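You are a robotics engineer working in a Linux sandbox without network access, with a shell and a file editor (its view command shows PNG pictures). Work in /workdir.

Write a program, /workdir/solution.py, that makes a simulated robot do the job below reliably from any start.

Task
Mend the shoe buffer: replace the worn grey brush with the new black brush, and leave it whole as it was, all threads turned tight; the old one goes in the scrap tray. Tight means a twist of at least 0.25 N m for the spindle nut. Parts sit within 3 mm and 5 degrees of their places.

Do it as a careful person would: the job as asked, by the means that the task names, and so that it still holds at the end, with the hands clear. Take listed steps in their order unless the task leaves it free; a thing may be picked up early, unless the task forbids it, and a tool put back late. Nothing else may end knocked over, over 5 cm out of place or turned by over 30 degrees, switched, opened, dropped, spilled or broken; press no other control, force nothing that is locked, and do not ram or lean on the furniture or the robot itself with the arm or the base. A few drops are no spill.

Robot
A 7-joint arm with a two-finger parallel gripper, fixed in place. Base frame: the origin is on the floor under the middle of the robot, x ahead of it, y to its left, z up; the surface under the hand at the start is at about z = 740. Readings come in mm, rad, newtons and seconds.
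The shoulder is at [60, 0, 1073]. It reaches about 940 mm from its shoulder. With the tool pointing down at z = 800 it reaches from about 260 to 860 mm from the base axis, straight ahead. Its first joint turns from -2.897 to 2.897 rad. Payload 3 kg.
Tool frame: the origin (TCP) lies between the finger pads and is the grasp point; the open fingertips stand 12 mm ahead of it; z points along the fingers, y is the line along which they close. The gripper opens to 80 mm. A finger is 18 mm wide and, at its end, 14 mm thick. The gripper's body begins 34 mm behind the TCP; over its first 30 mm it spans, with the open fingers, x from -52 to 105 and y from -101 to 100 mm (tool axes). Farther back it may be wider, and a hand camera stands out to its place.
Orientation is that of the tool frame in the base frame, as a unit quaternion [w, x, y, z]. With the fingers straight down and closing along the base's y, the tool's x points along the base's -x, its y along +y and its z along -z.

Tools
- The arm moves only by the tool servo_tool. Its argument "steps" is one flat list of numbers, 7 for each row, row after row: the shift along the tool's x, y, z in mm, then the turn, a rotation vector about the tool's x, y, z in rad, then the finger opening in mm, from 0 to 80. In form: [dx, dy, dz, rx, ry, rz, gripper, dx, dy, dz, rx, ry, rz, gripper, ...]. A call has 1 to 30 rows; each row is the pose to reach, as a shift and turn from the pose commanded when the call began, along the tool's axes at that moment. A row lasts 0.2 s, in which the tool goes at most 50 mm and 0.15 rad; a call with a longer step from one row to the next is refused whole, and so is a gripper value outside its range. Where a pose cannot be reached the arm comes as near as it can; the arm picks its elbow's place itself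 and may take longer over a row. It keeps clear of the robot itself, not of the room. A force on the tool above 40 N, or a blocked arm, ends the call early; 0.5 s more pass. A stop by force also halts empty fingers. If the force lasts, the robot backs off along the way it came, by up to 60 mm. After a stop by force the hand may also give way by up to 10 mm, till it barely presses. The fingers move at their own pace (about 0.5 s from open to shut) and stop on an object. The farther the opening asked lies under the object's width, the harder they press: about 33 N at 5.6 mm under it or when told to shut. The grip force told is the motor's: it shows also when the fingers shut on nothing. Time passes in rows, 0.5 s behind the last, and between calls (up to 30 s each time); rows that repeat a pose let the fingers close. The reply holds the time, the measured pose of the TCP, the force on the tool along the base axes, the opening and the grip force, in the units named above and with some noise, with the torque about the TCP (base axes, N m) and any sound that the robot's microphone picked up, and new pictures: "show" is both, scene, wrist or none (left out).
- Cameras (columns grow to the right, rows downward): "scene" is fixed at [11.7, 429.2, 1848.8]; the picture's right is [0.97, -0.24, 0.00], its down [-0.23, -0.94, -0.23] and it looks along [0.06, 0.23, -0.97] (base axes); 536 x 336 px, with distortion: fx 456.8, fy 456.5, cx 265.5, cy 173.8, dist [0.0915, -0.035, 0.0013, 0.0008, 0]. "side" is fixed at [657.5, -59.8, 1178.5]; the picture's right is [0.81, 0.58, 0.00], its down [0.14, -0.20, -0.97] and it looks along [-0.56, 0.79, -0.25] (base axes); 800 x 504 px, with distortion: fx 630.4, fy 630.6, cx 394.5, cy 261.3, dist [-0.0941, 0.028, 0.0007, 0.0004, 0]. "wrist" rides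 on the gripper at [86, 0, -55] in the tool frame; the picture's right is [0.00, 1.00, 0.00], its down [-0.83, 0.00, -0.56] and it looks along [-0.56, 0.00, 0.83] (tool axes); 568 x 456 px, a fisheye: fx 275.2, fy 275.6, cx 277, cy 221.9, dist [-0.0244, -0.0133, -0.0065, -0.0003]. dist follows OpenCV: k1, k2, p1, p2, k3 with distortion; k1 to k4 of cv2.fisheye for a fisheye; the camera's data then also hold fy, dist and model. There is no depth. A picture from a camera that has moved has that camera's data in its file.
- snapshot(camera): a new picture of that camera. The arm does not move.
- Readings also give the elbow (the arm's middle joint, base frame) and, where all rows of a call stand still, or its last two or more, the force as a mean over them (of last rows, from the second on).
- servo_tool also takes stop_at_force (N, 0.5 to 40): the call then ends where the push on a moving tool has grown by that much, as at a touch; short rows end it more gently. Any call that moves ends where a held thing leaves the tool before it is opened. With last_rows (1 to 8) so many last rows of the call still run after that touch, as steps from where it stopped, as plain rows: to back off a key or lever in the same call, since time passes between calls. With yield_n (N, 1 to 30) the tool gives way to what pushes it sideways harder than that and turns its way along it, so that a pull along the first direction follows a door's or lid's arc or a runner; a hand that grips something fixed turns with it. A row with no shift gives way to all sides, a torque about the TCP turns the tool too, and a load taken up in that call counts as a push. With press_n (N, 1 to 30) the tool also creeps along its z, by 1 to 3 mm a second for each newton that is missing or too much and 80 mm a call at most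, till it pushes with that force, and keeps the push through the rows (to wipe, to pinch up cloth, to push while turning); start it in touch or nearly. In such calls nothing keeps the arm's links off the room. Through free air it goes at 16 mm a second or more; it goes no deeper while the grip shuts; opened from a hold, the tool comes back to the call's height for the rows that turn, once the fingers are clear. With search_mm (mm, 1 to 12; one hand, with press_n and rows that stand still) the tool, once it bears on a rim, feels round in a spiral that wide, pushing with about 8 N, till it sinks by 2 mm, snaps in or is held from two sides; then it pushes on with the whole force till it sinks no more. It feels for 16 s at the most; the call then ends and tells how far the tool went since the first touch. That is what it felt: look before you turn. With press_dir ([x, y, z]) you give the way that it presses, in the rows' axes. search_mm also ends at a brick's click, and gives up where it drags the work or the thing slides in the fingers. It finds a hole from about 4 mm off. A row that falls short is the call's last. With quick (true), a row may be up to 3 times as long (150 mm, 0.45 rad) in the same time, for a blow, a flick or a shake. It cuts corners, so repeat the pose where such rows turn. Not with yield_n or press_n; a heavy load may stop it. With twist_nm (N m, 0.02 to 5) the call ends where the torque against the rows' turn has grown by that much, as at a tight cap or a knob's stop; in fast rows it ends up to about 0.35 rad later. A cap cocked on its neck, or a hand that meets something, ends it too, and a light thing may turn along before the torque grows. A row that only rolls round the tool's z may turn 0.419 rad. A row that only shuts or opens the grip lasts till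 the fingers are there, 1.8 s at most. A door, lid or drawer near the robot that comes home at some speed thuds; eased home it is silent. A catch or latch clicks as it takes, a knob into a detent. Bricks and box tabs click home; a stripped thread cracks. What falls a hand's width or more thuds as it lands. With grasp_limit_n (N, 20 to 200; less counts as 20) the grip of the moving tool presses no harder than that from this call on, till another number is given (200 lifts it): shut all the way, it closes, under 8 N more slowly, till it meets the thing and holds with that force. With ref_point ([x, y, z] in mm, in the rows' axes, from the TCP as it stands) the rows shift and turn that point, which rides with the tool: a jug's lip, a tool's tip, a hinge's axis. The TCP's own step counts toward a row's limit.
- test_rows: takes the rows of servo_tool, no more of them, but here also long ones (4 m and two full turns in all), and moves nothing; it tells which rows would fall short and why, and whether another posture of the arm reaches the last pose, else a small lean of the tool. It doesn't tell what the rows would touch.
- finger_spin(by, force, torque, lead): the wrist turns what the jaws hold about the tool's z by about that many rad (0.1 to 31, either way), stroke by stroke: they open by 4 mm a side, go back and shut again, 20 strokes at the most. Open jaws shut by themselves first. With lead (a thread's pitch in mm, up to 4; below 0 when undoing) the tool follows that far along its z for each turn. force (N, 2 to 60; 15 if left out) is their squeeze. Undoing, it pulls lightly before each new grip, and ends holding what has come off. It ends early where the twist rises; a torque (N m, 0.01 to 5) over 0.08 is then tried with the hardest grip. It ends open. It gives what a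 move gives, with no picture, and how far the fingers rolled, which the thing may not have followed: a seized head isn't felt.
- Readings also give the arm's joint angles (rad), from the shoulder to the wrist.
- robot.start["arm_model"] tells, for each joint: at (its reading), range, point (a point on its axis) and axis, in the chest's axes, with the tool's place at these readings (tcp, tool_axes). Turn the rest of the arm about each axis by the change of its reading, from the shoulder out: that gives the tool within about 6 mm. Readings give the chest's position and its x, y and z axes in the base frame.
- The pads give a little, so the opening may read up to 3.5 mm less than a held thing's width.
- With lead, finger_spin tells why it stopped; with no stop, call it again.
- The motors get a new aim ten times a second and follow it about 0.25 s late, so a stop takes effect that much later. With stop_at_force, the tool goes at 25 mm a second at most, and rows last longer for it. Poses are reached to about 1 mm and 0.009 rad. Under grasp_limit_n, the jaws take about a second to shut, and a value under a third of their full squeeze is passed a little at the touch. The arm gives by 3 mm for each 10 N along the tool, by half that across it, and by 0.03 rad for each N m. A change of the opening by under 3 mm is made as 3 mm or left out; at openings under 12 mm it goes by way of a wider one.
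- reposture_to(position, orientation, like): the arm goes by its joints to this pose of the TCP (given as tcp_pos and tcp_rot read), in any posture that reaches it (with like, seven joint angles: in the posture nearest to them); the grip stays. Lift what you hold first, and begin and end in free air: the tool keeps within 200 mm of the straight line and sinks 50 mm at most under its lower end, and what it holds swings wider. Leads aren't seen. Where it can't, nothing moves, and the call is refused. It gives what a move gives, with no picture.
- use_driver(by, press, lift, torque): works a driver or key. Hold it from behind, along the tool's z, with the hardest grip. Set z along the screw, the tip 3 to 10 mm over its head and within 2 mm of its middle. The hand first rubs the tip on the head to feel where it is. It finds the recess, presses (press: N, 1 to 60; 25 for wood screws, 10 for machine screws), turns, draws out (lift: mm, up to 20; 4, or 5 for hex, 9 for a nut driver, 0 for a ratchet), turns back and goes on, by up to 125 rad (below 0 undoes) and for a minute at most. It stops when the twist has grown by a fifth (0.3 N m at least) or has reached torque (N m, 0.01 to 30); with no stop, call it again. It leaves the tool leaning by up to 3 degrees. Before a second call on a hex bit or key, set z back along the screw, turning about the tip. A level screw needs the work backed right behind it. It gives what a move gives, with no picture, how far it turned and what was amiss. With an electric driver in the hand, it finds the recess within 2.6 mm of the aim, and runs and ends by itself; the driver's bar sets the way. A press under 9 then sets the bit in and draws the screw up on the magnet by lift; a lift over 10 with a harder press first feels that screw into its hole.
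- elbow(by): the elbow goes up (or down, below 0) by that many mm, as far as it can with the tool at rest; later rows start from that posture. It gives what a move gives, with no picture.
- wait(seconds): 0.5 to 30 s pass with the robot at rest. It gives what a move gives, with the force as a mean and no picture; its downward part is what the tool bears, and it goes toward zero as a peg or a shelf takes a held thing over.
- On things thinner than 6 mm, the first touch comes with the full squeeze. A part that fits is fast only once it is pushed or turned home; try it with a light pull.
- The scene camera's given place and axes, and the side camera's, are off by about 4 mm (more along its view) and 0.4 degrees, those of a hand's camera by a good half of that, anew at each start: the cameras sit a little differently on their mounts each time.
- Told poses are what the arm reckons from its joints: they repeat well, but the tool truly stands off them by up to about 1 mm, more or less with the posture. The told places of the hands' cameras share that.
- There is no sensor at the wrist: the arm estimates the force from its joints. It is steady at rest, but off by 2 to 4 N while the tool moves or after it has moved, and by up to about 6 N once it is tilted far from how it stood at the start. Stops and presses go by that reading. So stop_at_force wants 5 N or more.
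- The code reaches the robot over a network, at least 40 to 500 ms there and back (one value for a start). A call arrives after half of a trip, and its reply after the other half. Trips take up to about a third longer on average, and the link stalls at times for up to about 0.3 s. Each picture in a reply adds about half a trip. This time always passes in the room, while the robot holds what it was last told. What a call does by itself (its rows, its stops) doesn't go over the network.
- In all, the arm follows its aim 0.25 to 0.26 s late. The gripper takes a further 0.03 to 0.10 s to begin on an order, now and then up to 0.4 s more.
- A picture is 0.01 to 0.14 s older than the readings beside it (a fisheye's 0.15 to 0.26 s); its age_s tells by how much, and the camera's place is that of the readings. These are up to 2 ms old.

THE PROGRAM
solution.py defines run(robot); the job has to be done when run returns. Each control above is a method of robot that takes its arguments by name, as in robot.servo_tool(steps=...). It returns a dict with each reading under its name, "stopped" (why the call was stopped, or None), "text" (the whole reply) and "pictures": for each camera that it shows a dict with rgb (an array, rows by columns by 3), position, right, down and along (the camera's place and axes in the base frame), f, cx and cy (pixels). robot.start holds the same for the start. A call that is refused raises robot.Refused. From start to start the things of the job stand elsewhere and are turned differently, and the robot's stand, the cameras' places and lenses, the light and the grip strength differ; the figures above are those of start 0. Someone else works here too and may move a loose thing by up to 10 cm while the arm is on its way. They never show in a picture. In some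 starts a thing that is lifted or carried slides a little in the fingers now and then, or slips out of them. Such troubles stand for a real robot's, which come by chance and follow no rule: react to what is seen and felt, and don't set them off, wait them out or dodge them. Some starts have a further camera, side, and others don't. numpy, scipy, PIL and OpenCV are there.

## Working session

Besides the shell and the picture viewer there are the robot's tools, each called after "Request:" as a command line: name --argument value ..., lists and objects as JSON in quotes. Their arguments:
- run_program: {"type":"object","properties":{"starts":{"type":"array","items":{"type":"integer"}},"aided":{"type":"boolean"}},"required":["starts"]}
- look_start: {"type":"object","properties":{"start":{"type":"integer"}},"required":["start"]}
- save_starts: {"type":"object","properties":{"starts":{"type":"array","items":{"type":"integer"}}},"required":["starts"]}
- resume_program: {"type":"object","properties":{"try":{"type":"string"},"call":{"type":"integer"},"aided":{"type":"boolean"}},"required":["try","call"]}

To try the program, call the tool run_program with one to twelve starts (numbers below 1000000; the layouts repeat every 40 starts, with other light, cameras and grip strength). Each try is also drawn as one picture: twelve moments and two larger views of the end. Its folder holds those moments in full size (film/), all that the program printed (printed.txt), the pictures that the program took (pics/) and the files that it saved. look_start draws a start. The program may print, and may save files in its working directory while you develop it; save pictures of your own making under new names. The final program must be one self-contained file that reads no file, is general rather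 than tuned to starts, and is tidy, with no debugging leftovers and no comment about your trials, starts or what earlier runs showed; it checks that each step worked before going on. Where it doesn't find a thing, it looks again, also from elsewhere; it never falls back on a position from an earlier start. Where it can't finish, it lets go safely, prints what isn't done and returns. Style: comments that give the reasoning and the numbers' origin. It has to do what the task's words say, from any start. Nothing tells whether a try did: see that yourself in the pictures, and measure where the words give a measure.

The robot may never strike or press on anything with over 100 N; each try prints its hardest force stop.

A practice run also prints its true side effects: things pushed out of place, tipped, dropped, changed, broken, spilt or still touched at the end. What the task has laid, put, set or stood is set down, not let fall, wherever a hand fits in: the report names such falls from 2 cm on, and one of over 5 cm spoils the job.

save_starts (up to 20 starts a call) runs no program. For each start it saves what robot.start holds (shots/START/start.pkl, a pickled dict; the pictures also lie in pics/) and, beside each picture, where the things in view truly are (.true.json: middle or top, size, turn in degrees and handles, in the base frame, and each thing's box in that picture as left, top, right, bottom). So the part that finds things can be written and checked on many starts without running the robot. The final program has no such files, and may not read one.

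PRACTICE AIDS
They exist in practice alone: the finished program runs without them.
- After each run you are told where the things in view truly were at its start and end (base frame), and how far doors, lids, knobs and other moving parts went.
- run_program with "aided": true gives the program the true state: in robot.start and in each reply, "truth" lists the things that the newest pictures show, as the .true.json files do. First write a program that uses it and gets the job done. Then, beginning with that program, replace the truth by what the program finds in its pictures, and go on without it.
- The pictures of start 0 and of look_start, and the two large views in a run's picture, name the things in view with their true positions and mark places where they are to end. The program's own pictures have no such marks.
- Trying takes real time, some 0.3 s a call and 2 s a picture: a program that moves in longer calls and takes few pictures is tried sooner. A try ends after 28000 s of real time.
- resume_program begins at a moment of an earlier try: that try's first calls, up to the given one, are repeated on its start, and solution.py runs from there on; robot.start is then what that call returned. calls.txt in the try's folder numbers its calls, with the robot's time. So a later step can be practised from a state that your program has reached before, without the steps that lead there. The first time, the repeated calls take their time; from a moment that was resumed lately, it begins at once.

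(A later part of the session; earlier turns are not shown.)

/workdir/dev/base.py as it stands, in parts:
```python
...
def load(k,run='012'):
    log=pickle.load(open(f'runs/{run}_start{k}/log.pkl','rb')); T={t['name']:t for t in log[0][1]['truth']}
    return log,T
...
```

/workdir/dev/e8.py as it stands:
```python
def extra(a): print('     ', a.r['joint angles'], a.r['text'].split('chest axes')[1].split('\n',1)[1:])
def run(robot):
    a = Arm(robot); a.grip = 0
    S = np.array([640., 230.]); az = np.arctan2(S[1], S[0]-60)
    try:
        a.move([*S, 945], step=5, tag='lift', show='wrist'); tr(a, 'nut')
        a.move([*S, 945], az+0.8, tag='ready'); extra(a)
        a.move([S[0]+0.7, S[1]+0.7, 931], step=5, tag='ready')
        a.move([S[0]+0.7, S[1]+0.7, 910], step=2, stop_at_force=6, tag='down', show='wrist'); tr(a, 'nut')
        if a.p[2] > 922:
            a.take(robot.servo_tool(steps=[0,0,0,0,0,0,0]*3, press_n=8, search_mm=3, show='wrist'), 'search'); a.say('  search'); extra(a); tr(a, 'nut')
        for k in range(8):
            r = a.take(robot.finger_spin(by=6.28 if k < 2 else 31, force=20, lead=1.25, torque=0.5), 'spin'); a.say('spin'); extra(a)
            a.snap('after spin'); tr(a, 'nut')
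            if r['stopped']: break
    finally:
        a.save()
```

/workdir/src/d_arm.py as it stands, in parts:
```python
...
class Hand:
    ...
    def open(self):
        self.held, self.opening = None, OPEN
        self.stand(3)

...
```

```bash
cd /workdir; cmp solution.py candidate_033.py && echo same; ls runs/033_start2002 runs/033_start2002/film; python - <<'E'
import cv2,glob,numpy as np
ims=[]
for d in sorted(glob.glob('runs/033_*')):
    im=cv2.imread(d+'/film.png')[600:]
    im=cv2.resize(im,(960,300)); cv2.putText(im,d[-4:],(5,25),0,.9,(0,0,255),2); ims.append(im)
cv2.imwrite('/tmp/ends_a.png',np.vstack([np.hstack(ims[i:i+2]) for i in range(0,6,2)]))
cv2.imwrite('/tmp/ends_b.png',np.vstack([np.hstack(ims[i:i+2]) for i in range(6,12,2)]))
E
grep -h "tighten" runs/027_*/trace.txt runs/032_*/trace.txt | grep -i "torque" | cut -c1-420 | head -14
```

```text
same
runs/033_start2002:
calls.txt
film
film.png
pics
printed.txt
solution.py

runs/033_start2002/film:
00_0s.png
01_19s.png
02_111s.png
03_198s.png
04_256s.png
05_300s.png
06_354s.png
07_416s.png
08_489s.png
09_545s.png
10_670s.png
11_813s.png
200 768.7 move.mount.tighten.spin [690.1 330.2 909.9] az -163 t 0.1 F [-0.2  1.6  0.6] w 57.2 | the twist at the wrist rose to the torque asked for fingers rolled: 1.85 strokes: 3 stopped: the twist at the wrist rose to the torque asked for
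234 907.6 move.mount.tighten.spin [641.3 379.4 909.6] az -125 t 0.3 F [-1.8 -3.1 -1.2] w 56.2 | the twist at the wrist rose to the torque asked for fingers rolled: 3.246 strokes: 4 stopped: the twist at the wrist rose to the torque asked for
200 821.6 move.mount.tighten.spin [689.9 380.  910.3] az -169 t 0.3 F [ 2.5  0.8 -0.7] w 56.0 | the twist at the wrist rose to the torque asked for fingers rolled: 2.112 strokes: 3 stopped: the twist at the wrist rose to the torque asked for
206 786.0 move.mount.tighten.spin [640.2 229.8 909.3] az -149 t 0.2 F [ 1.   0.4 -0.4] w 57.3 | the twist at the wrist rose to the torque asked for stops so far: 2, the hardest at 40 N fingers rolled: 5.131 strokes: 5 stopped: the twist at the wrist rose to the torque asked for
206 771.4 move.mount.tighten.spin [ 70.2 689.7 911.4] az -51 t -0.3 F [ 0.   1.  -0.4] w 55.8 | the twist at the wrist rose to the torque asked for fingers rolled: 4.346 strokes: 4 stopped: the twist at the wrist rose to the torque asked for
213 826.3 move.mount.tighten.spin [690.4 181.2 910.6] az -131 t 0.3 F [-0.4  0.5 -2.4] w 57.0 | the twist at the wrist rose to the torque asked for fingers rolled: 1.274 strokes: 3 stopped: the twist at the wrist rose to the torque asked for
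201 779.6 move.mount.tighten.spin [466.8 579.6 910.3] az -72 t -0.2 F [-0.2 -1.3  0.8] w 57.0 | the twist at the wrist rose to the torque asked for fingers rolled: 6.946 strokes: 5 stopped: the twist at the wrist rose to the torque asked for
222 883.4 move.mount.tighten.spin [739.9 280.3 913.4] az -144 t 1.0 F [-0.7 -0.8  0.8] w 56.2 | the twist at the wrist rose to the torque asked for fingers rolled: 10.734 strokes: 7 stopped: the twist at the wrist rose to the torque asked for
222 866.2 move.mount.tighten.spin [639.9 380.4 910.8] az -88 t -0.2 F [-1.2  0.3  1.1] w 57.6 | the twist at the wrist rose to the torque asked for fingers rolled: 10.175 strokes: 6 stopped: the twist at the wrist rose to the torque asked for
111 1077.1 move.mount.tighten.spin [790.  180.8 910.3] az -137 t 0.4 F [ 0.1 -0.7  0.5] w 57.3 | the twist at the wrist rose to the torque asked for fingers rolled: 4.992 strokes: 5 stopped: the twist at the wrist rose to the torque asked for
```

View /tmp/ends_a.png

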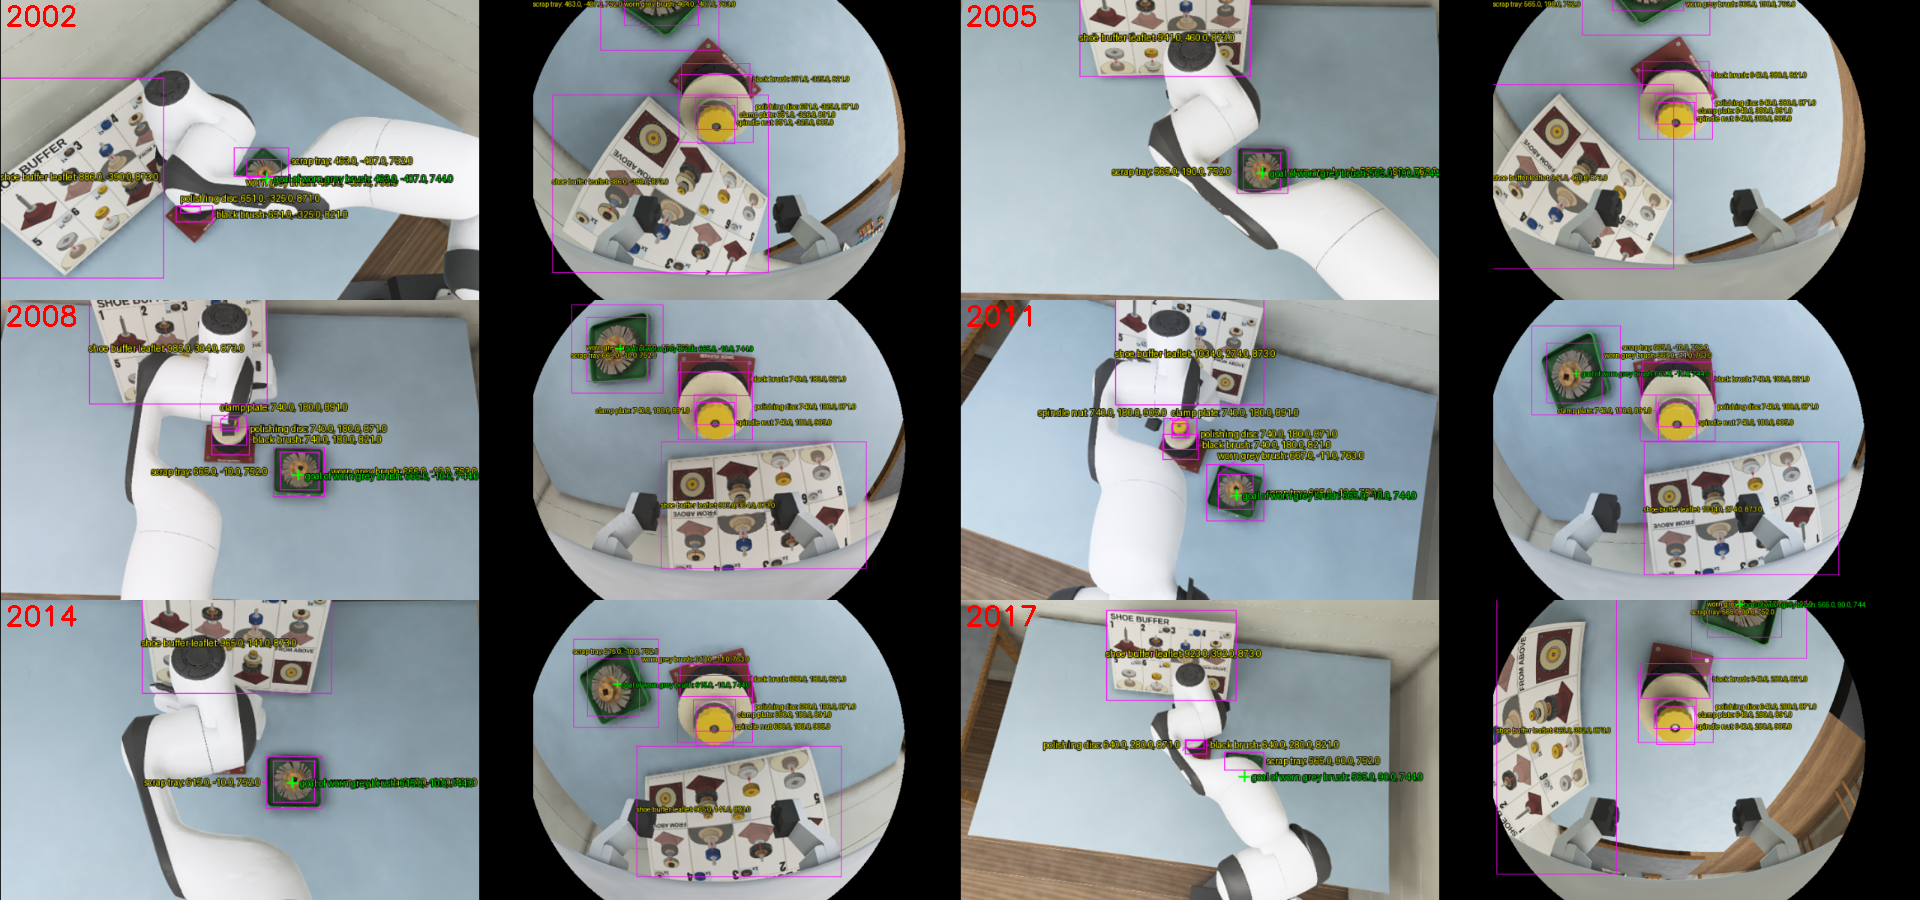

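View /tmp/ends_b.png

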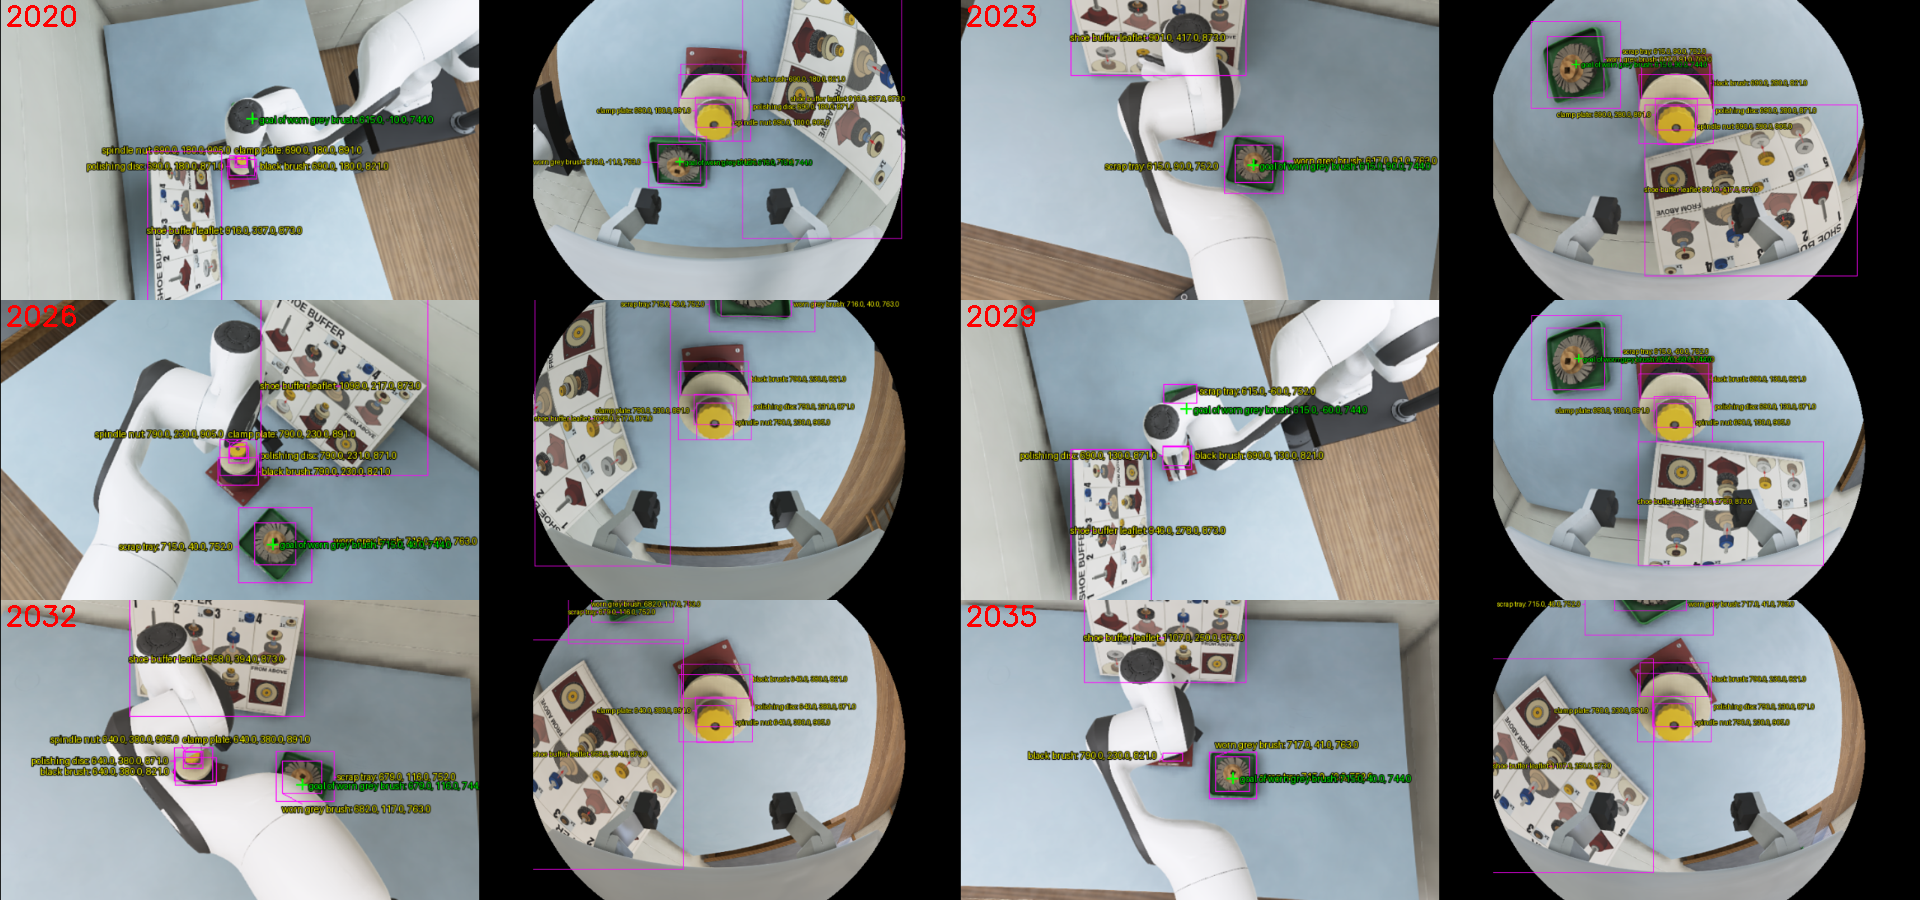

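```bash
cd /workdir; tail -1 runs/033_start2035/calls.txt; tail -1 runs/033_start2029/calls.txt; cat > solution.py <<'E'
import numpy as np
def run(robot):
    def yaw(r): return [(t['yaw'], t['centre']) for t in r.get('truth', []) if t['name'] == 'spindle nut']
    def hold(g, n=4, **k): return robot.servo_tool(steps=[0, 0, 0, 0, 0, 0, g] * n, **k)
    r = hold(70, show='wrist'); print('before', yaw(r))
    dz = r['tcp_pos'][2] - 910
    robot.servo_tool(steps=[v for k in range(1, 21) for v in (0, 0, dz * k / 20, 0, 0, 0, 70)], stop_at_force=10)
    r = hold(70, show='wrist'); print('open', r['tcp_pos'], 'Mz', r['moment'][2], yaw(r)); zero = r['moment'][2]
    r = hold(0, 6, grasp_limit_n=200, show='wrist'); print('shut', r['gripper_width'], 'Mz', r['moment'][2], yaw(r))
    for k in range(14):
        robot.servo_tool(steps=[0, 0, 0, 0, 0, 0.012, 0])
        r = hold(0, show='wrist'); print('step', k + 1, 'twist %.2f' % (r['moment'][2] - zero), yaw(r))
        if abs(r['moment'][2] - zero) > 0.6: break
    r = hold(70, 6, show='wrist'); print('after', 'twist %.2f' % (r['moment'][2] - zero), yaw(r))
E
```

```text
212 819.9 s servo_tool
222 815.0 s servo_tool
```

Request:
resume_program --try "033_start2035" --call 212 --aided true

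```text
start 2035: the program ran to its end; ended at 866 s after 33 calls; force stops 0; side effects: none; picture: runs/034_start2035/film.png
truly, at the start (base frame, mm): black brush middle [881.0, 42.0, 759.0], turned 18.0 degrees; polishing disc middle [790.0, 230.0, 871.0], turned -90.0 degrees; clamp plate middle [790.0, 230.0, 891.0], turned -90.0 degrees; spindle nut middle [790.0, 230.0, 905.0], turned -90.0 degrees; worn grey brush middle [790.0, 230.0, 821.0], turned -90.0 degrees; scrap top [715.0, 40.0, 744.0], turned -90.0 degrees
truly, at the end (base frame, mm): black brush middle [790.0, 230.0, 821.0], turned 0.0 degrees; polishing disc middle [790.0, 230.0, 871.0], turned -90.0 degrees; clamp plate middle [790.0, 230.0, 891.0], turned -90.0 degrees; spindle nut middle [790.0, 230.0, 905.0], turned 170.0 degrees; worn grey brush middle [717.0, 41.0, 763.0], turned -120.0 degrees; scrap top [715.0, 40.0, 744.0], turned -90.0 degrees; scrap tray middle [715.0, 40.0, 752.0], turned -90.0 degrees; shoe buffer leaflet middle [1107.0, 250.0, 873.0], turned -91.0 degrees
before [(172.0, [790.0, 230.0, 905.0])]
open [789.8, 229.8, 910.1] Mz 0.11 [(172.0, [790.0, 230.0, 905.0])]
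shut 36.9 Mz 0.17 [(172.0, [790.0, 230.0, 905.0])]
step 1 twist 0.20 [(172.0, [790.0, 230.0, 905.0])]
step 2 twist 0.27 [(172.0, [790.0, 230.0, 905.0])]
step 3 twist 0.19 [(172.0, [790.0, 230.0, 905.0])]
step 4 twist 0.20 [(172.0, [790.0, 230.0, 905.0])]
step 5 twist 0.05 [(171.0, [790.0, 230.0, 905.0])]
step 6 twist 0.03 [(171.0, [790.0, 230.0, 905.0])]
step 7 twist 0.20 [(171.0, [790.0, 230.0, 905.0])]
step 8 twist 0.10 [(170.0, [790.0, 230.0, 905.0])]
step 9 twist 0.03 [(170.0, [790.0, 230.0, 905.0])]
step 10 twist 0.33 [(170.0, [790.0, 230.0, 905.0])]
step 11 twist -0.04 [(170.0, [790.0, 230.0, 905.0])]
step 12 twist 0.29 [(170.0, [790.0, 230.0, 905.0])]
step 13 twist -0.06 [(170.0, [790.0, 230.0, 905.0])]
step 14 twist -0.03 [(170.0, [790.0, 230.0, 905.0])]
after twist -0.06 [(170.0, [790.0, 230.0, 905.0])]
```

Request:
resume_program --try "033_start2029" --call 222 --aided true

```text
start 2029: the program ran to its end; ended at 860 s after 33 calls; force stops 0; side effects: none; picture: runs/035_start2029/film.png
truly, at the start (base frame, mm): black brush middle [794.0, -198.0, 759.0], turned 95.0 degrees; polishing disc middle [690.0, 130.0, 871.0], turned -90.0 degrees; clamp plate middle [690.0, 130.0, 891.0], turned -90.0 degrees; spindle nut middle [690.0, 130.0, 905.0], turned -90.0 degrees; worn grey brush middle [690.0, 130.0, 821.0], turned -90.0 degrees; scrap top [615.0, -60.0, 744.0], turned -90.0 degrees
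truly, at the end (base frame, mm): black brush middle [690.0, 130.0, 821.0], turned 90.0 degrees; polishing disc middle [690.0, 130.0, 871.0], turned -90.0 degrees; clamp plate middle [690.0, 130.0, 891.0], turned -90.0 degrees; spindle nut middle [690.0, 130.0, 905.0], turned -26.0 degrees; worn grey brush middle [616.0, -61.0, 763.0], turned -108.0 degrees; scrap top [615.0, -60.0, 744.0], turned -90.0 degrees; scrap tray middle [615.0, -60.0, 752.0], turned -90.0 degrees; shoe buffer leaflet middle [946.0, 278.0, 873.0], turned -100.0 degrees
before [(-16.0, [690.0, 130.0, 905.0])]
open [689.0, 130.1, 909.8] Mz 0.03 [(-16.0, [690.0, 130.0, 905.0])]
shut 36.4 Mz 0.06 [(-16.0, [690.0, 130.0, 905.0])]
step 1 twist 0.11 [(-17.0, [690.0, 130.0, 905.0])]
step 2 twist 0.11 [(-18.0, [690.0, 130.0, 905.0])]
step 3 twist 0.15 [(-18.0, [690.0, 130.0, 905.0])]
step 4 twist 0.15 [(-19.0, [690.0, 130.0, 905.0])]
step 5 twist 0.12 [(-20.0, [690.0, 130.0, 905.0])]
step 6 twist 0.13 [(-20.0, [690.0, 130.0, 905.0])]
step 7 twist 0.15 [(-21.0, [690.0, 130.0, 905.0])]
step 8 twist 0.09 [(-22.0, [690.0, 130.0, 905.0])]
step 9 twist 0.11 [(-22.0, [690.0, 130.0, 905.0])]
step 10 twist 0.08 [(-23.0, [690.0, 130.0, 905.0])]
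step 11 twist 0.12 [(-24.0, [690.0, 130.0, 905.0])]
step 12 twist 0.10 [(-25.0, [690.0, 130.0, 905.0])]
step 13 twist 0.07 [(-25.0, [690.0, 130.0, 905.0])]
step 14 twist 0.09 [(-26.0, [690.0, 130.0, 905.0])]
after twist 0.07 [(-26.0, [690.0, 130.0, 905.0])]
```

```bash
cd /workdir; cp solution.py dev/tight_check.py; cp candidate_033.py solution.py; cmp solution.py runs/033_start2002/solution.py && echo "final program restored"
```

```text
final program restored
```

```bash
cd /workdir; grep -l "twist_nm\|torque" dev/*.py old/* 2>/dev/null; grep -h -i "torque\|twist" runs/00*/printed.txt runs/01[0-2]*/printed.txt 2>/dev/null | cut -c1-260 | head -20; cat > solution.py <<'E'
import numpy as np
def run(robot):
    def yaw(r): return [(t['yaw'], t['centre'][2]) for t in r.get('truth', []) if t['name'] == 'spindle nut']
    def az(r):
        w, x, y, z = r['tcp_rot']; return round(float(np.degrees(2 * np.arctan2(y, x))), 1)
    def extra(r): return ' '.join(l for l in r['text'].split('chest axes')[1].split('\n')[1:] if l and 'picture' not in l and not l.startswith('mean force'))[:200]
    def hold(g, n=4, **k): return robot.servo_tool(steps=[0, 0, 0, 0, 0, 0, g] * n, **k)
    r = hold(70, show='wrist'); print('before', yaw(r), r['joint angles'])
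    dz = r['tcp_pos'][2] - 910
    robot.servo_tool(steps=[v for k in range(1, 21) for v in (0, 0, dz * k / 20, 0, 0, 0, 70)], stop_at_force=10)
    r = hold(70, show='wrist'); print('open', 'M', r['moment'], az(r), yaw(r))
    r = hold(0, 6, grasp_limit_n=200, show='wrist'); print('shut', r['gripper_width'], r['gripper_force'], 'M', r['moment'], az(r), yaw(r))
    for limit in (0.1, 0.15, 0.2, 0.25, 0.3, 0.4, 0.5, 0.7):
        r = robot.servo_tool(steps=[v for k in range(1, 21) for v in (0, 0, 0, 0, 0, 0.015 * k, 0)], twist_nm=limit)
        print('limit', limit, 'Mz', r['moment'][2], az(r), extra(r))
        r = hold(0, show='wrist'); print('    rest Mz', r['moment'][2], az(r), yaw(r), 'j7', r['joint angles'][6])
    r = hold(70, 6, show='wrist'); print('after', r['moment'], yaw(r))
E
```

```text
dev/e1.py
dev/e7.py
dev/e8.py
spin t 263.2 p [641.2 229.4 909. ] yaw 37.1 z [11. 10.] F [0.7, 0.4, -0.2] M [0.09, 0.17, 0.01] w 55.9 0.1 the twist at the wrist rose to the torqu
      [0.183, 0.428, 0.202, 1.937, -0.112, 0.773, -0.199] ['fingers rolled: 8.273\nstrokes: 5\nstopped: the twist at the wrist rose to the torque asked for']
```

Request:
resume_program --try "033_start2029" --call 222 --aided true

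```text
start 2029: the program ran to its end; ended at 873 s after 21 calls; force stops 0; side effects: none; picture: runs/036_start2029/film.png
truly, at the start (base frame, mm): black brush middle [794.0, -198.0, 759.0], turned 95.0 degrees; polishing disc middle [690.0, 130.0, 871.0], turned -90.0 degrees; clamp plate middle [690.0, 130.0, 891.0], turned -90.0 degrees; spindle nut middle [690.0, 130.0, 905.0], turned -90.0 degrees; worn grey brush middle [690.0, 130.0, 821.0], turned -90.0 degrees; scrap top [615.0, -60.0, 744.0], turned -90.0 degrees
truly, at the end (base frame, mm): black brush middle [690.0, 130.0, 821.0], turned 90.0 degrees; polishing disc middle [690.0, 130.0, 871.0], turned -90.0 degrees; clamp plate middle [690.0, 130.0, 891.0], turned -90.0 degrees; spindle nut middle [690.0, 130.0, 905.0], turned -117.0 degrees; worn grey brush middle [616.0, -61.0, 763.0], turned -108.0 degrees; scrap top [615.0, -60.0, 744.0], turned -90.0 degrees; scrap tray middle [615.0, -60.0, 752.0], turned -90.0 degrees; shoe buffer leaflet middle [946.0, 278.0, 873.0], turned -100.0 degrees
before [(-16.0, 905.0)] [0.272, 0.333, -0.079, 1.754, 0.031, 1.063, 0.206]
open M [0.14, -0.43, 0.07] 178.7 [(-16.0, 905.0)]
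shut 36.4 37.1 M [0.15, -0.35, 0.11] 178.7 [(-16.0, 905.0)]
limit 0.1 Mz 0.04 172.7 stopped in row 9: the torque grew by the amount asked; the commanded pose is now the measured one
    rest Mz 0.06 172.7 [(-23.0, 905.0)] j7 0.298
limit 0.15 Mz 0.21 169.3 stopped in row 5: the torque grew by the amount asked; the commanded pose is now the measured one
    rest Mz 0.19 169.3 [(-26.0, 905.0)] j7 0.353
limit 0.2 Mz 0.13 152.2 
    rest Mz 0.08 152.2 [(-43.0, 905.0)] j7 0.628
limit 0.25 Mz 0.1 135.3 
    rest Mz 0.05 135.2 [(-60.0, 905.0)] j7 0.908
limit 0.3 Mz 0.1 117.9 
    rest Mz 0.07 117.7 [(-77.0, 905.0)] j7 1.192
limit 0.4 Mz -0.01 101.0 
    rest Mz -0.08 100.9 [(-94.0, 905.0)] j7 1.466
limit 0.5 Mz 0.07 94.6 stopped in row 9: the torque grew by the amount asked; the commanded pose is now the measured one
    rest Mz 0.11 94.6 [(-100.0, 905.0)] j7 1.567
limit 0.7 Mz 0.01 77.5 
    rest Mz -0.09 77.4 [(-117.0, 904.0)] j7 1.85
after [0.27, -0.42, -0.08] [(-117.0, 905.0)]
```

Request:
resume_program --try "033_start2035" --call 212 --aided true

```text
start 2035: the program ran to its end; ended at 858 s after 21 calls; force stops 0; side effects: none; picture: runs/037_start2035/film.png
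truly, at the start (base frame, mm): black brush middle [881.0, 42.0, 759.0], turned 18.0 degrees; polishing disc middle [790.0, 230.0, 871.0], turned -90.0 degrees; clamp plate middle [790.0, 230.0, 891.0], turned -90.0 degrees; spindle nut middle [790.0, 230.0, 905.0], turned -90.0 degrees; worn grey brush middle [790.0, 230.0, 821.0], turned -90.0 degrees; scrap top [715.0, 40.0, 744.0], turned -90.0 degrees
truly, at the end (base frame, mm): black brush middle [790.0, 230.0, 821.0], turned 0.0 degrees; polishing disc middle [790.0, 230.0, 871.0], turned -90.0 degrees; clamp plate middle [790.0, 230.0, 891.0], turned -90.0 degrees; spindle nut middle [790.0, 230.0, 905.0], turned 172.0 degrees; worn grey brush middle [717.0, 41.0, 763.0], turned -120.0 degrees; scrap top [715.0, 40.0, 744.0], turned -90.0 degrees; scrap tray middle [715.0, 40.0, 752.0], turned -90.0 degrees; shoe buffer leaflet middle [1107.0, 250.0, 873.0], turned -91.0 degrees
before [(172.0, 905.0)] [0.197, 0.824, 0.199, 0.972, -0.155, 1.367, -0.667]
open M [-0.07, 0.02, 0.11] 239.2 [(172.0, 905.0)]
shut 36.9 31.8 M [0.1, 0.34, 0.17] 239.2 [(172.0, 905.0)]
limit 0.1 Mz 0.01 239.0 stopped in row 3: the torque grew by the amount asked; the commanded pose is now the measured one
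    rest Mz -0.04 239.1 [(172.0, 905.0)] j7 -0.653
limit 0.15 Mz 0.12 239.1 stopped in row 2: the torque grew by the amount asked; the commanded pose is now the measured one
    rest Mz 0.3 239.2 [(172.0, 905.0)] j7 -0.653
limit 0.2 Mz 0.15 239.1 stopped in row 2: the torque grew by the amount asked; the commanded pose is now the measured one
    rest Mz 0.22 239.2 [(172.0, 905.0)] j7 -0.653
limit 0.25 Mz 0.0 239.0 stopped in row 3: the torque grew by the amount asked; the commanded pose is now the measured one
    rest Mz 0.07 239.2 [(172.0, 905.0)] j7 -0.653
limit 0.3 Mz 0.01 239.0 stopped in row 3: the torque grew by the amount asked; the commanded pose is now the measured one
    rest Mz 0.01 239.1 [(172.0, 905.0)] j7 -0.651
limit 0.4 Mz 0.02 238.8 stopped in row 3: the torque grew by the amount asked; the commanded pose is now the measured one
    rest Mz -0.04 238.9 [(172.0, 905.0)] j7 -0.648
limit 0.5 Mz 0.1 238.6 stopped in row 3: the torque grew by the amount asked; the commanded pose is now the measured one
    rest Mz 0.05 238.6 [(172.0, 905.0)] j7 -0.642
limit 0.7 Mz 0.26 221.9 
    rest Mz -0.07 221.6 [(172.0, 905.0)] j7 -0.365
after [0.0, -0.03, 0.07] [(172.0, 905.0)]
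```

```bash
cd /workdir; cp solution.py dev/tight_check2.py; cp candidate_033.py solution.py
```

```text
(no output)
```

```bash
cd /workdir; cat > dev/yaws.py <<'E'
import glob,pickle,numpy as np
out=[]
for f in sorted(glob.glob('runs/0*/log.pkl')):
    try: d=pickle.load(open(f,'rb'))
    except Exception: continue
    if not isinstance(d,dict) or 'log' not in d: continue
    log=d['log']; T=lambda r:next((t for t in r.get('truth',[]) if t['name']=='spindle nut'),None)
    first=next((T(r) for n,w,r,j in log if T(r) and w.startswith('survey')),None)
    k=[i for i,(n,w,r,j) in enumerate(log) if 'tighten.spin' in w and 'torque asked' in (r.get('stopped') or '')]
    if not first or not k: continue
    last=next((T(r) for n,w,r,j in log[k[-1]:] if T(r)),None)
    grip=max(r.get('gripper_force',0) for n,w,r,j in log)
    if last: out.append((f.split('/')[1],(last['yaw']-first['yaw']+180)%360-180,last['centre'][2],grip))
for o in out: print(*o)
print(np.sort([o[1] for o in out]))
E
python dev/yaws.py; cat runs/026_start1033/printed.txt | head -5; ls runs | sed 's/_.*//' | uniq -c | tr '\n' ' '; grep -n "spin" dev/e1.py dev/e7.py dev/e8.py | cut -c1-200
```

```text
016_start1 -48.0 905.0 32.6
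016_start6 50.0 905.0 40.7
020_start10 -50.0 905.0 37.7
020_start11 -48.0 905.0 42.7
020_start12 -85.0 905.0 41.5
020_start2 -26.0 905.0 41.6
020_start4 12.0 905.0 31.7
020_start5 -10.0 905.0 40.4
020_start7 9.0 905.0 40.6
020_start8 -71.0 905.0 40.7
020_start9 -110.0 905.0 36.8
023_start13 -81.0 905.0 41.9
023_start14 30.0 905.0 32.9
023_start15 -35.0 905.0 36.0
023_start16 -41.0 905.0 38.5
023_start17 168.0 905.0 40.8
023_start18 -130.0 905.0 38.7
023_start19 -136.0 905.0 41.8
023_start20 -86.0 905.0 34.7
023_start21 -54.0 905.0 30.5
023_start22 -81.0 905.0 41.9
025_start23 -71.0 905.0 38.8
025_start24 85.0 905.0 33.7
025_start25 43.0 905.0 44.6
025_start26 8.0 905.0 39.6
025_start27 -50.0 905.0 41.9
025_start28 -20.0 905.0 30.5
025_start29 0.0 905.0 33.7
025_start3 -36.0 905.0 36.9
025_start30 101.0 905.0 42.6
025_start31 -88.0 905.0 40.6
025_start32 -48.0 905.0 33.6
025_start900000 -39.0 905.0 36.7
027_start1033 73.0 905.0 38.6
027_start1036 25.0 905.0 39.5
027_start1039 67.0 905.0 38.6
027_start1041 -14.0 905.0 34.5
027_start1043 -61.0 905.0 40.7
027_start20 69.0 905.0 34.5
027_start30 -94.0 905.0 42.7
027_start4 -30.0 905.0 31.8
027_start5 -67.0 905.0 40.6
[-136. -130. -110.  -94.  -88.  -86.  -85.  -81.  -81.  -71.  -71.  -67.
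  -61.  -54.  -50.  -50.  -48.  -48.  -48.  -41.  -39.  -36.  -35.  -30.
  -26.  -20.  -14.  -10.    0.    8.    9.   12.   25.   30.   43.   50.
   67.   69.   73.   85.  101.  168.]
Setback: the clamp plate has left the fingers
Done: the black brush is on, the nut is tight and the worn brush is in the tray.
      1 003       1 004       1 005       1 006       1 007       1 008       1 009       1 010       1 011       6 012       1 013       8 014       1 015       8 016       8 017       1 018       4 019      10 020       1 022      12 023       2 024      12 025      12 026      12 027       1 028       1 029       1 030       1 031       1 032      12 033       1 034       1 035       1 036       1 037 dev/e1.py:5:    n = np.array(T['spindle nut']['centre']); b = np.array(T['black brush']['centre'])
dev/e1.py:15:        r = a.take(robot.finger_spin(by=-3.0, force=30, torque=1.5, lead=-2.0), 'spin'); print(r['text']); print([k for k in r])
dev/e1.py:16:        a.snap('after spin')
dev/e1.py:18:        r = a.take(robot.finger_spin(by=-31.0, force=30, lead=-2.0), 'spin'); print(r['text'])
dev/e1.py:19:        a.snap('after spin2')
dev/e8.py:13:            r = a.take(robot.finger_spin(by=6.28 if k < 2 else 31, force=20, lead=1.25, torque=0.5), 'spin'); a.say('spin'); extra(a)
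dev/e8.py:14:            a.snap('after spin'); tr(a, 'nut')
```

```bash
cd /workdir; cat > solution.py <<'E'
import numpy as np
def run(robot):
    st = dict(y=None, rel=None)
    def yaw(r):
        t = next(t for t in r['truth'] if t['name'] == 'spindle nut'); b = next(t for t in r['truth'] if t['name'] == 'clamp plate')
        st['rel'] = (t['yaw'] + 90 + 180) % 360 - 180 if st['y'] is None else st['rel'] + (t['yaw'] - st['y'] + 180) % 360 - 180
        st['y'] = t['yaw']; return st['rel'], t['centre'][2], b['centre'][2]
    def hold(g, n=2, **k): return robot.servo_tool(steps=[0, 0, 0, 0, 0, 0, g] * n, **k)
    def roll(by, g, n, **k): return robot.servo_tool(steps=[v for i in range(1, n + 1) for v in (0, 0, 0, 0, 0, by * i / n, g)], **k)
    def extra(r): return ' '.join(l for l in r['text'].split('chest axes')[1].split('\n')[1:] if l and 'picture' not in l and not l.startswith('mean force') and 'torque grew' not in l)[:150]
    r = hold(70, show='wrist'); print('before', yaw(r))
    dz = r['tcp_pos'][2] - 910
    robot.servo_tool(steps=[v for k in range(1, 21) for v in (0, 0, dz * k / 20, 0, 0, 0, 70)], stop_at_force=10)
    r = hold(0, 6, grasp_limit_n=200); print('grip', r['gripper_force'])
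    for _ in range(2):
        r = roll(-1.3, 0, 10, show='wrist'); print('undone', yaw(r), r['joint angles'][6])
    L = [0.05, 0.1, 0.15, 0.2, 0.25, 0.3, 0.35, 0.4, 0.45, 0.5, 0.6, 0.7, 0.85, 1.0, 1.3]; i = 0; stuck = 0
    for step in range(40):
        if r['joint angles'][6] > 2.0:
            hold(70, 4); roll(-2.0, 70, 10); r = roll(-1.5, 70, 10); r = hold(0, 6); print('regrip')
        i = max(i - 2, 0); stops = []
        while True:
            r = roll(0.3, 0, 12, twist_nm=L[i])
            if not r['stopped'] or i == len(L) - 1: break
            stops.append(L[i]); i += 1
        before = st['rel']; m = r['moment'][2]; r = hold(0, 1, show='wrist'); y = yaw(r)
        print(y, 'stopped at', stops, 'passed', L[i], 'Mz', m, extra(r))
        stuck = stuck + 1 if abs(y[0] - before) < 3 else 0
        if stuck >= 3: break
    hold(70, 5)
E
```

```text
(no output)
```

Request:
resume_program --try "033_start2029" --call 222 --aided true

```text
start 2029: the program ran to its end; ended at 957 s after 69 calls; force stops 0; side effects: none; picture: runs/038_start2029/film.png
truly, at the start (base frame, mm): black brush middle [794.0, -198.0, 759.0], turned 95.0 degrees; polishing disc middle [690.0, 130.0, 871.0], turned -90.0 degrees; clamp plate middle [690.0, 130.0, 891.0], turned -90.0 degrees; spindle nut middle [690.0, 130.0, 905.0], turned -90.0 degrees; worn grey brush middle [690.0, 130.0, 821.0], turned -90.0 degrees; scrap top [615.0, -60.0, 744.0], turned -90.0 degrees
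truly, at the end (base frame, mm): black brush middle [690.0, 130.0, 821.0], turned 90.0 degrees; polishing disc middle [690.0, 130.0, 871.0], turned -90.0 degrees; clamp plate middle [690.0, 130.0, 891.0], turned -90.0 degrees; spindle nut middle [690.0, 130.0, 905.0], turned -130.0 degrees; worn grey brush middle [616.0, -61.0, 763.0], turned -108.0 degrees; scrap top [615.0, -60.0, 744.0], turned -90.0 degrees; scrap tray middle [615.0, -60.0, 752.0], turned -90.0 degrees; shoe buffer leaflet middle [946.0, 278.0, 873.0], turned -100.0 degrees
before (74.0, 905.0, 891.0)
grip 37.1
undone (148.0, 905.0, 891.0) -1.014
undone (223.0, 905.0, 891.0) -2.224
(202.0, 905.0, 891.0) stopped at [0.05] passed 0.1 Mz 0.02 
(182.0, 905.0, 891.0) stopped at [0.05] passed 0.1 Mz -0.03 
(147.0, 905.0, 891.0) stopped at [0.05, 0.1] passed 0.15 Mz 0.01 
(127.0, 905.0, 891.0) stopped at [0.05] passed 0.1 Mz 0.06 
(106.0, 905.0, 891.0) stopped at [0.05] passed 0.1 Mz 0.07 
(84.0, 905.0, 891.0) stopped at [0.05] passed 0.1 Mz -0.01 
(58.0, 905.0, 891.0) stopped at [0.05, 0.1, 0.15] passed 0.2 Mz 0.05 
(41.0, 905.0, 891.0) stopped at [] passed 0.1 Mz 0.02 
(23.0, 905.0, 891.0) stopped at [0.05] passed 0.1 Mz 0.02 
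(-11.0, 905.0, 891.0) stopped at [0.05, 0.1, 0.15] passed 0.2 Mz 0.07 
(-40.0, 905.0, 891.0) stopped at [0.1, 0.15, 0.2, 0.25, 0.3, 0.35, 0.4, 0.45, 0.5, 0.6, 0.7] passed 0.85 Mz 0.3 
regrip
(-40.0, 905.0, 891.0) stopped at [0.6, 0.7, 0.85] passed 1.0 Mz 0.22 
(-40.0, 905.0, 891.0) stopped at [0.7] passed 0.85 Mz 0.21 
(-40.0, 905.0, 891.0) stopped at [0.6, 0.7] passed 0.85 Mz 0.3
```

```bash
cd /workdir; cp solution.py dev/tight_check3.py; cp candidate_033.py solution.py; cat $(ls -d runs/0* | tail -1)/printed.txt
```

```text
before (74.0, 905.0, 891.0)
grip 37.1
undone (148.0, 905.0, 891.0) -1.014
undone (223.0, 905.0, 891.0) -2.224
(202.0, 905.0, 891.0) stopped at [0.05] passed 0.1 Mz 0.02 
(182.0, 905.0, 891.0) stopped at [0.05] passed 0.1 Mz -0.03 
(147.0, 905.0, 891.0) stopped at [0.05, 0.1] passed 0.15 Mz 0.01 
(127.0, 905.0, 891.0) stopped at [0.05] passed 0.1 Mz 0.06 
(106.0, 905.0, 891.0) stopped at [0.05] passed 0.1 Mz 0.07 
(84.0, 905.0, 891.0) stopped at [0.05] passed 0.1 Mz -0.01 
(58.0, 905.0, 891.0) stopped at [0.05, 0.1, 0.15] passed 0.2 Mz 0.05 
(41.0, 905.0, 891.0) stopped at [] passed 0.1 Mz 0.02 
(23.0, 905.0, 891.0) stopped at [0.05] passed 0.1 Mz 0.02 
(-11.0, 905.0, 891.0) stopped at [0.05, 0.1, 0.15] passed 0.2 Mz 0.07 
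(-40.0, 905.0, 891.0) stopped at [0.1, 0.15, 0.2, 0.25, 0.3, 0.35, 0.4, 0.45, 0.5, 0.6, 0.7] passed 0.85 Mz 0.3 
regrip
(-40.0, 905.0, 891.0) stopped at [0.6, 0.7, 0.85] passed 1.0 Mz 0.22 
(-40.0, 905.0, 891.0) stopped at [0.7] passed 0.85 Mz 0.21 
(-40.0, 905.0, 891.0) stopped at [0.6, 0.7] passed 0.85 Mz 0.3 
```

```bash
cd /workdir; sed 's/for _ in range(2):/for _ in range(1):/; s/roll(-1.3, 0, 10/roll(-2.0, 0, 30/' dev/tight_check3.py | sed "s/    for _ in range(1):/    r = robot.finger_spin(by=-2.0, force=40, torque=1.5, lead=-1.25); r = hold(0, 6, show='wrist'); print('spun', yaw(r))\n    for _ in range(1):/; s/roll(-2.0, 0, 30/roll(-1.5, 0, 20/" > solution.py; python -m py_compile solution.py && grep -n "spun\|undone" solution.py
```

```text
15:    r = robot.finger_spin(by=-2.0, force=40, torque=1.5, lead=-1.25); r = hold(0, 6, show='wrist'); print('spun', yaw(r))
17:        r = roll(-1.5, 0, 20, show='wrist'); print('undone', yaw(r), r['joint angles'][6])
```

Request:
resume_program --try "033_start2035" --call 212 --aided true

```text
start 2035: the program ran to its end; ended at 887 s after 33 calls; force stops 0; side effects: none; picture: runs/039_start2035/film.png
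truly, at the start (base frame, mm): black brush middle [881.0, 42.0, 759.0], turned 18.0 degrees; polishing disc middle [790.0, 230.0, 871.0], turned -90.0 degrees; clamp plate middle [790.0, 230.0, 891.0], turned -90.0 degrees; spindle nut middle [790.0, 230.0, 905.0], turned -90.0 degrees; worn grey brush middle [790.0, 230.0, 821.0], turned -90.0 degrees; scrap top [715.0, 40.0, 744.0], turned -90.0 degrees
truly, at the end (base frame, mm): black brush middle [790.0, 230.0, 821.0], turned 0.0 degrees; polishing disc middle [790.0, 230.0, 871.0], turned -90.0 degrees; clamp plate middle [790.0, 230.0, 891.0], turned -90.0 degrees; spindle nut middle [790.0, 230.0, 905.0], turned 170.0 degrees; worn grey brush middle [717.0, 41.0, 763.0], turned -120.0 degrees; scrap top [715.0, 40.0, 744.0], turned -90.0 degrees; scrap tray middle [715.0, 40.0, 752.0], turned -90.0 degrees; shoe buffer leaflet middle [1107.0, 250.0, 873.0], turned -91.0 degrees
before (-98.0, 905.0, 891.0)
grip 32.1
spun (-97.0, 905.0, 891.0)
undone (-96.0, 905.0, 891.0) -3.634
(-100.0, 905.0, 891.0) stopped at [0.05, 0.1, 0.15, 0.2, 0.25, 0.3, 0.35, 0.4, 0.45, 0.5, 0.6, 0.7] passed 0.85 Mz 0.42 
(-100.0, 905.0, 891.0) stopped at [] passed 0.6 Mz 0.74 
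(-100.0, 905.0, 891.0) stopped at [] passed 0.45 Mz 0.36 
(-100.0, 905.0, 891.0) stopped at [0.35, 0.4, 0.45, 0.5, 0.6, 0.7] passed 0.85 Mz 0.58
```

```bash
cd /workdir; cp candidate_033.py solution.py
```

```text
(no output)
```

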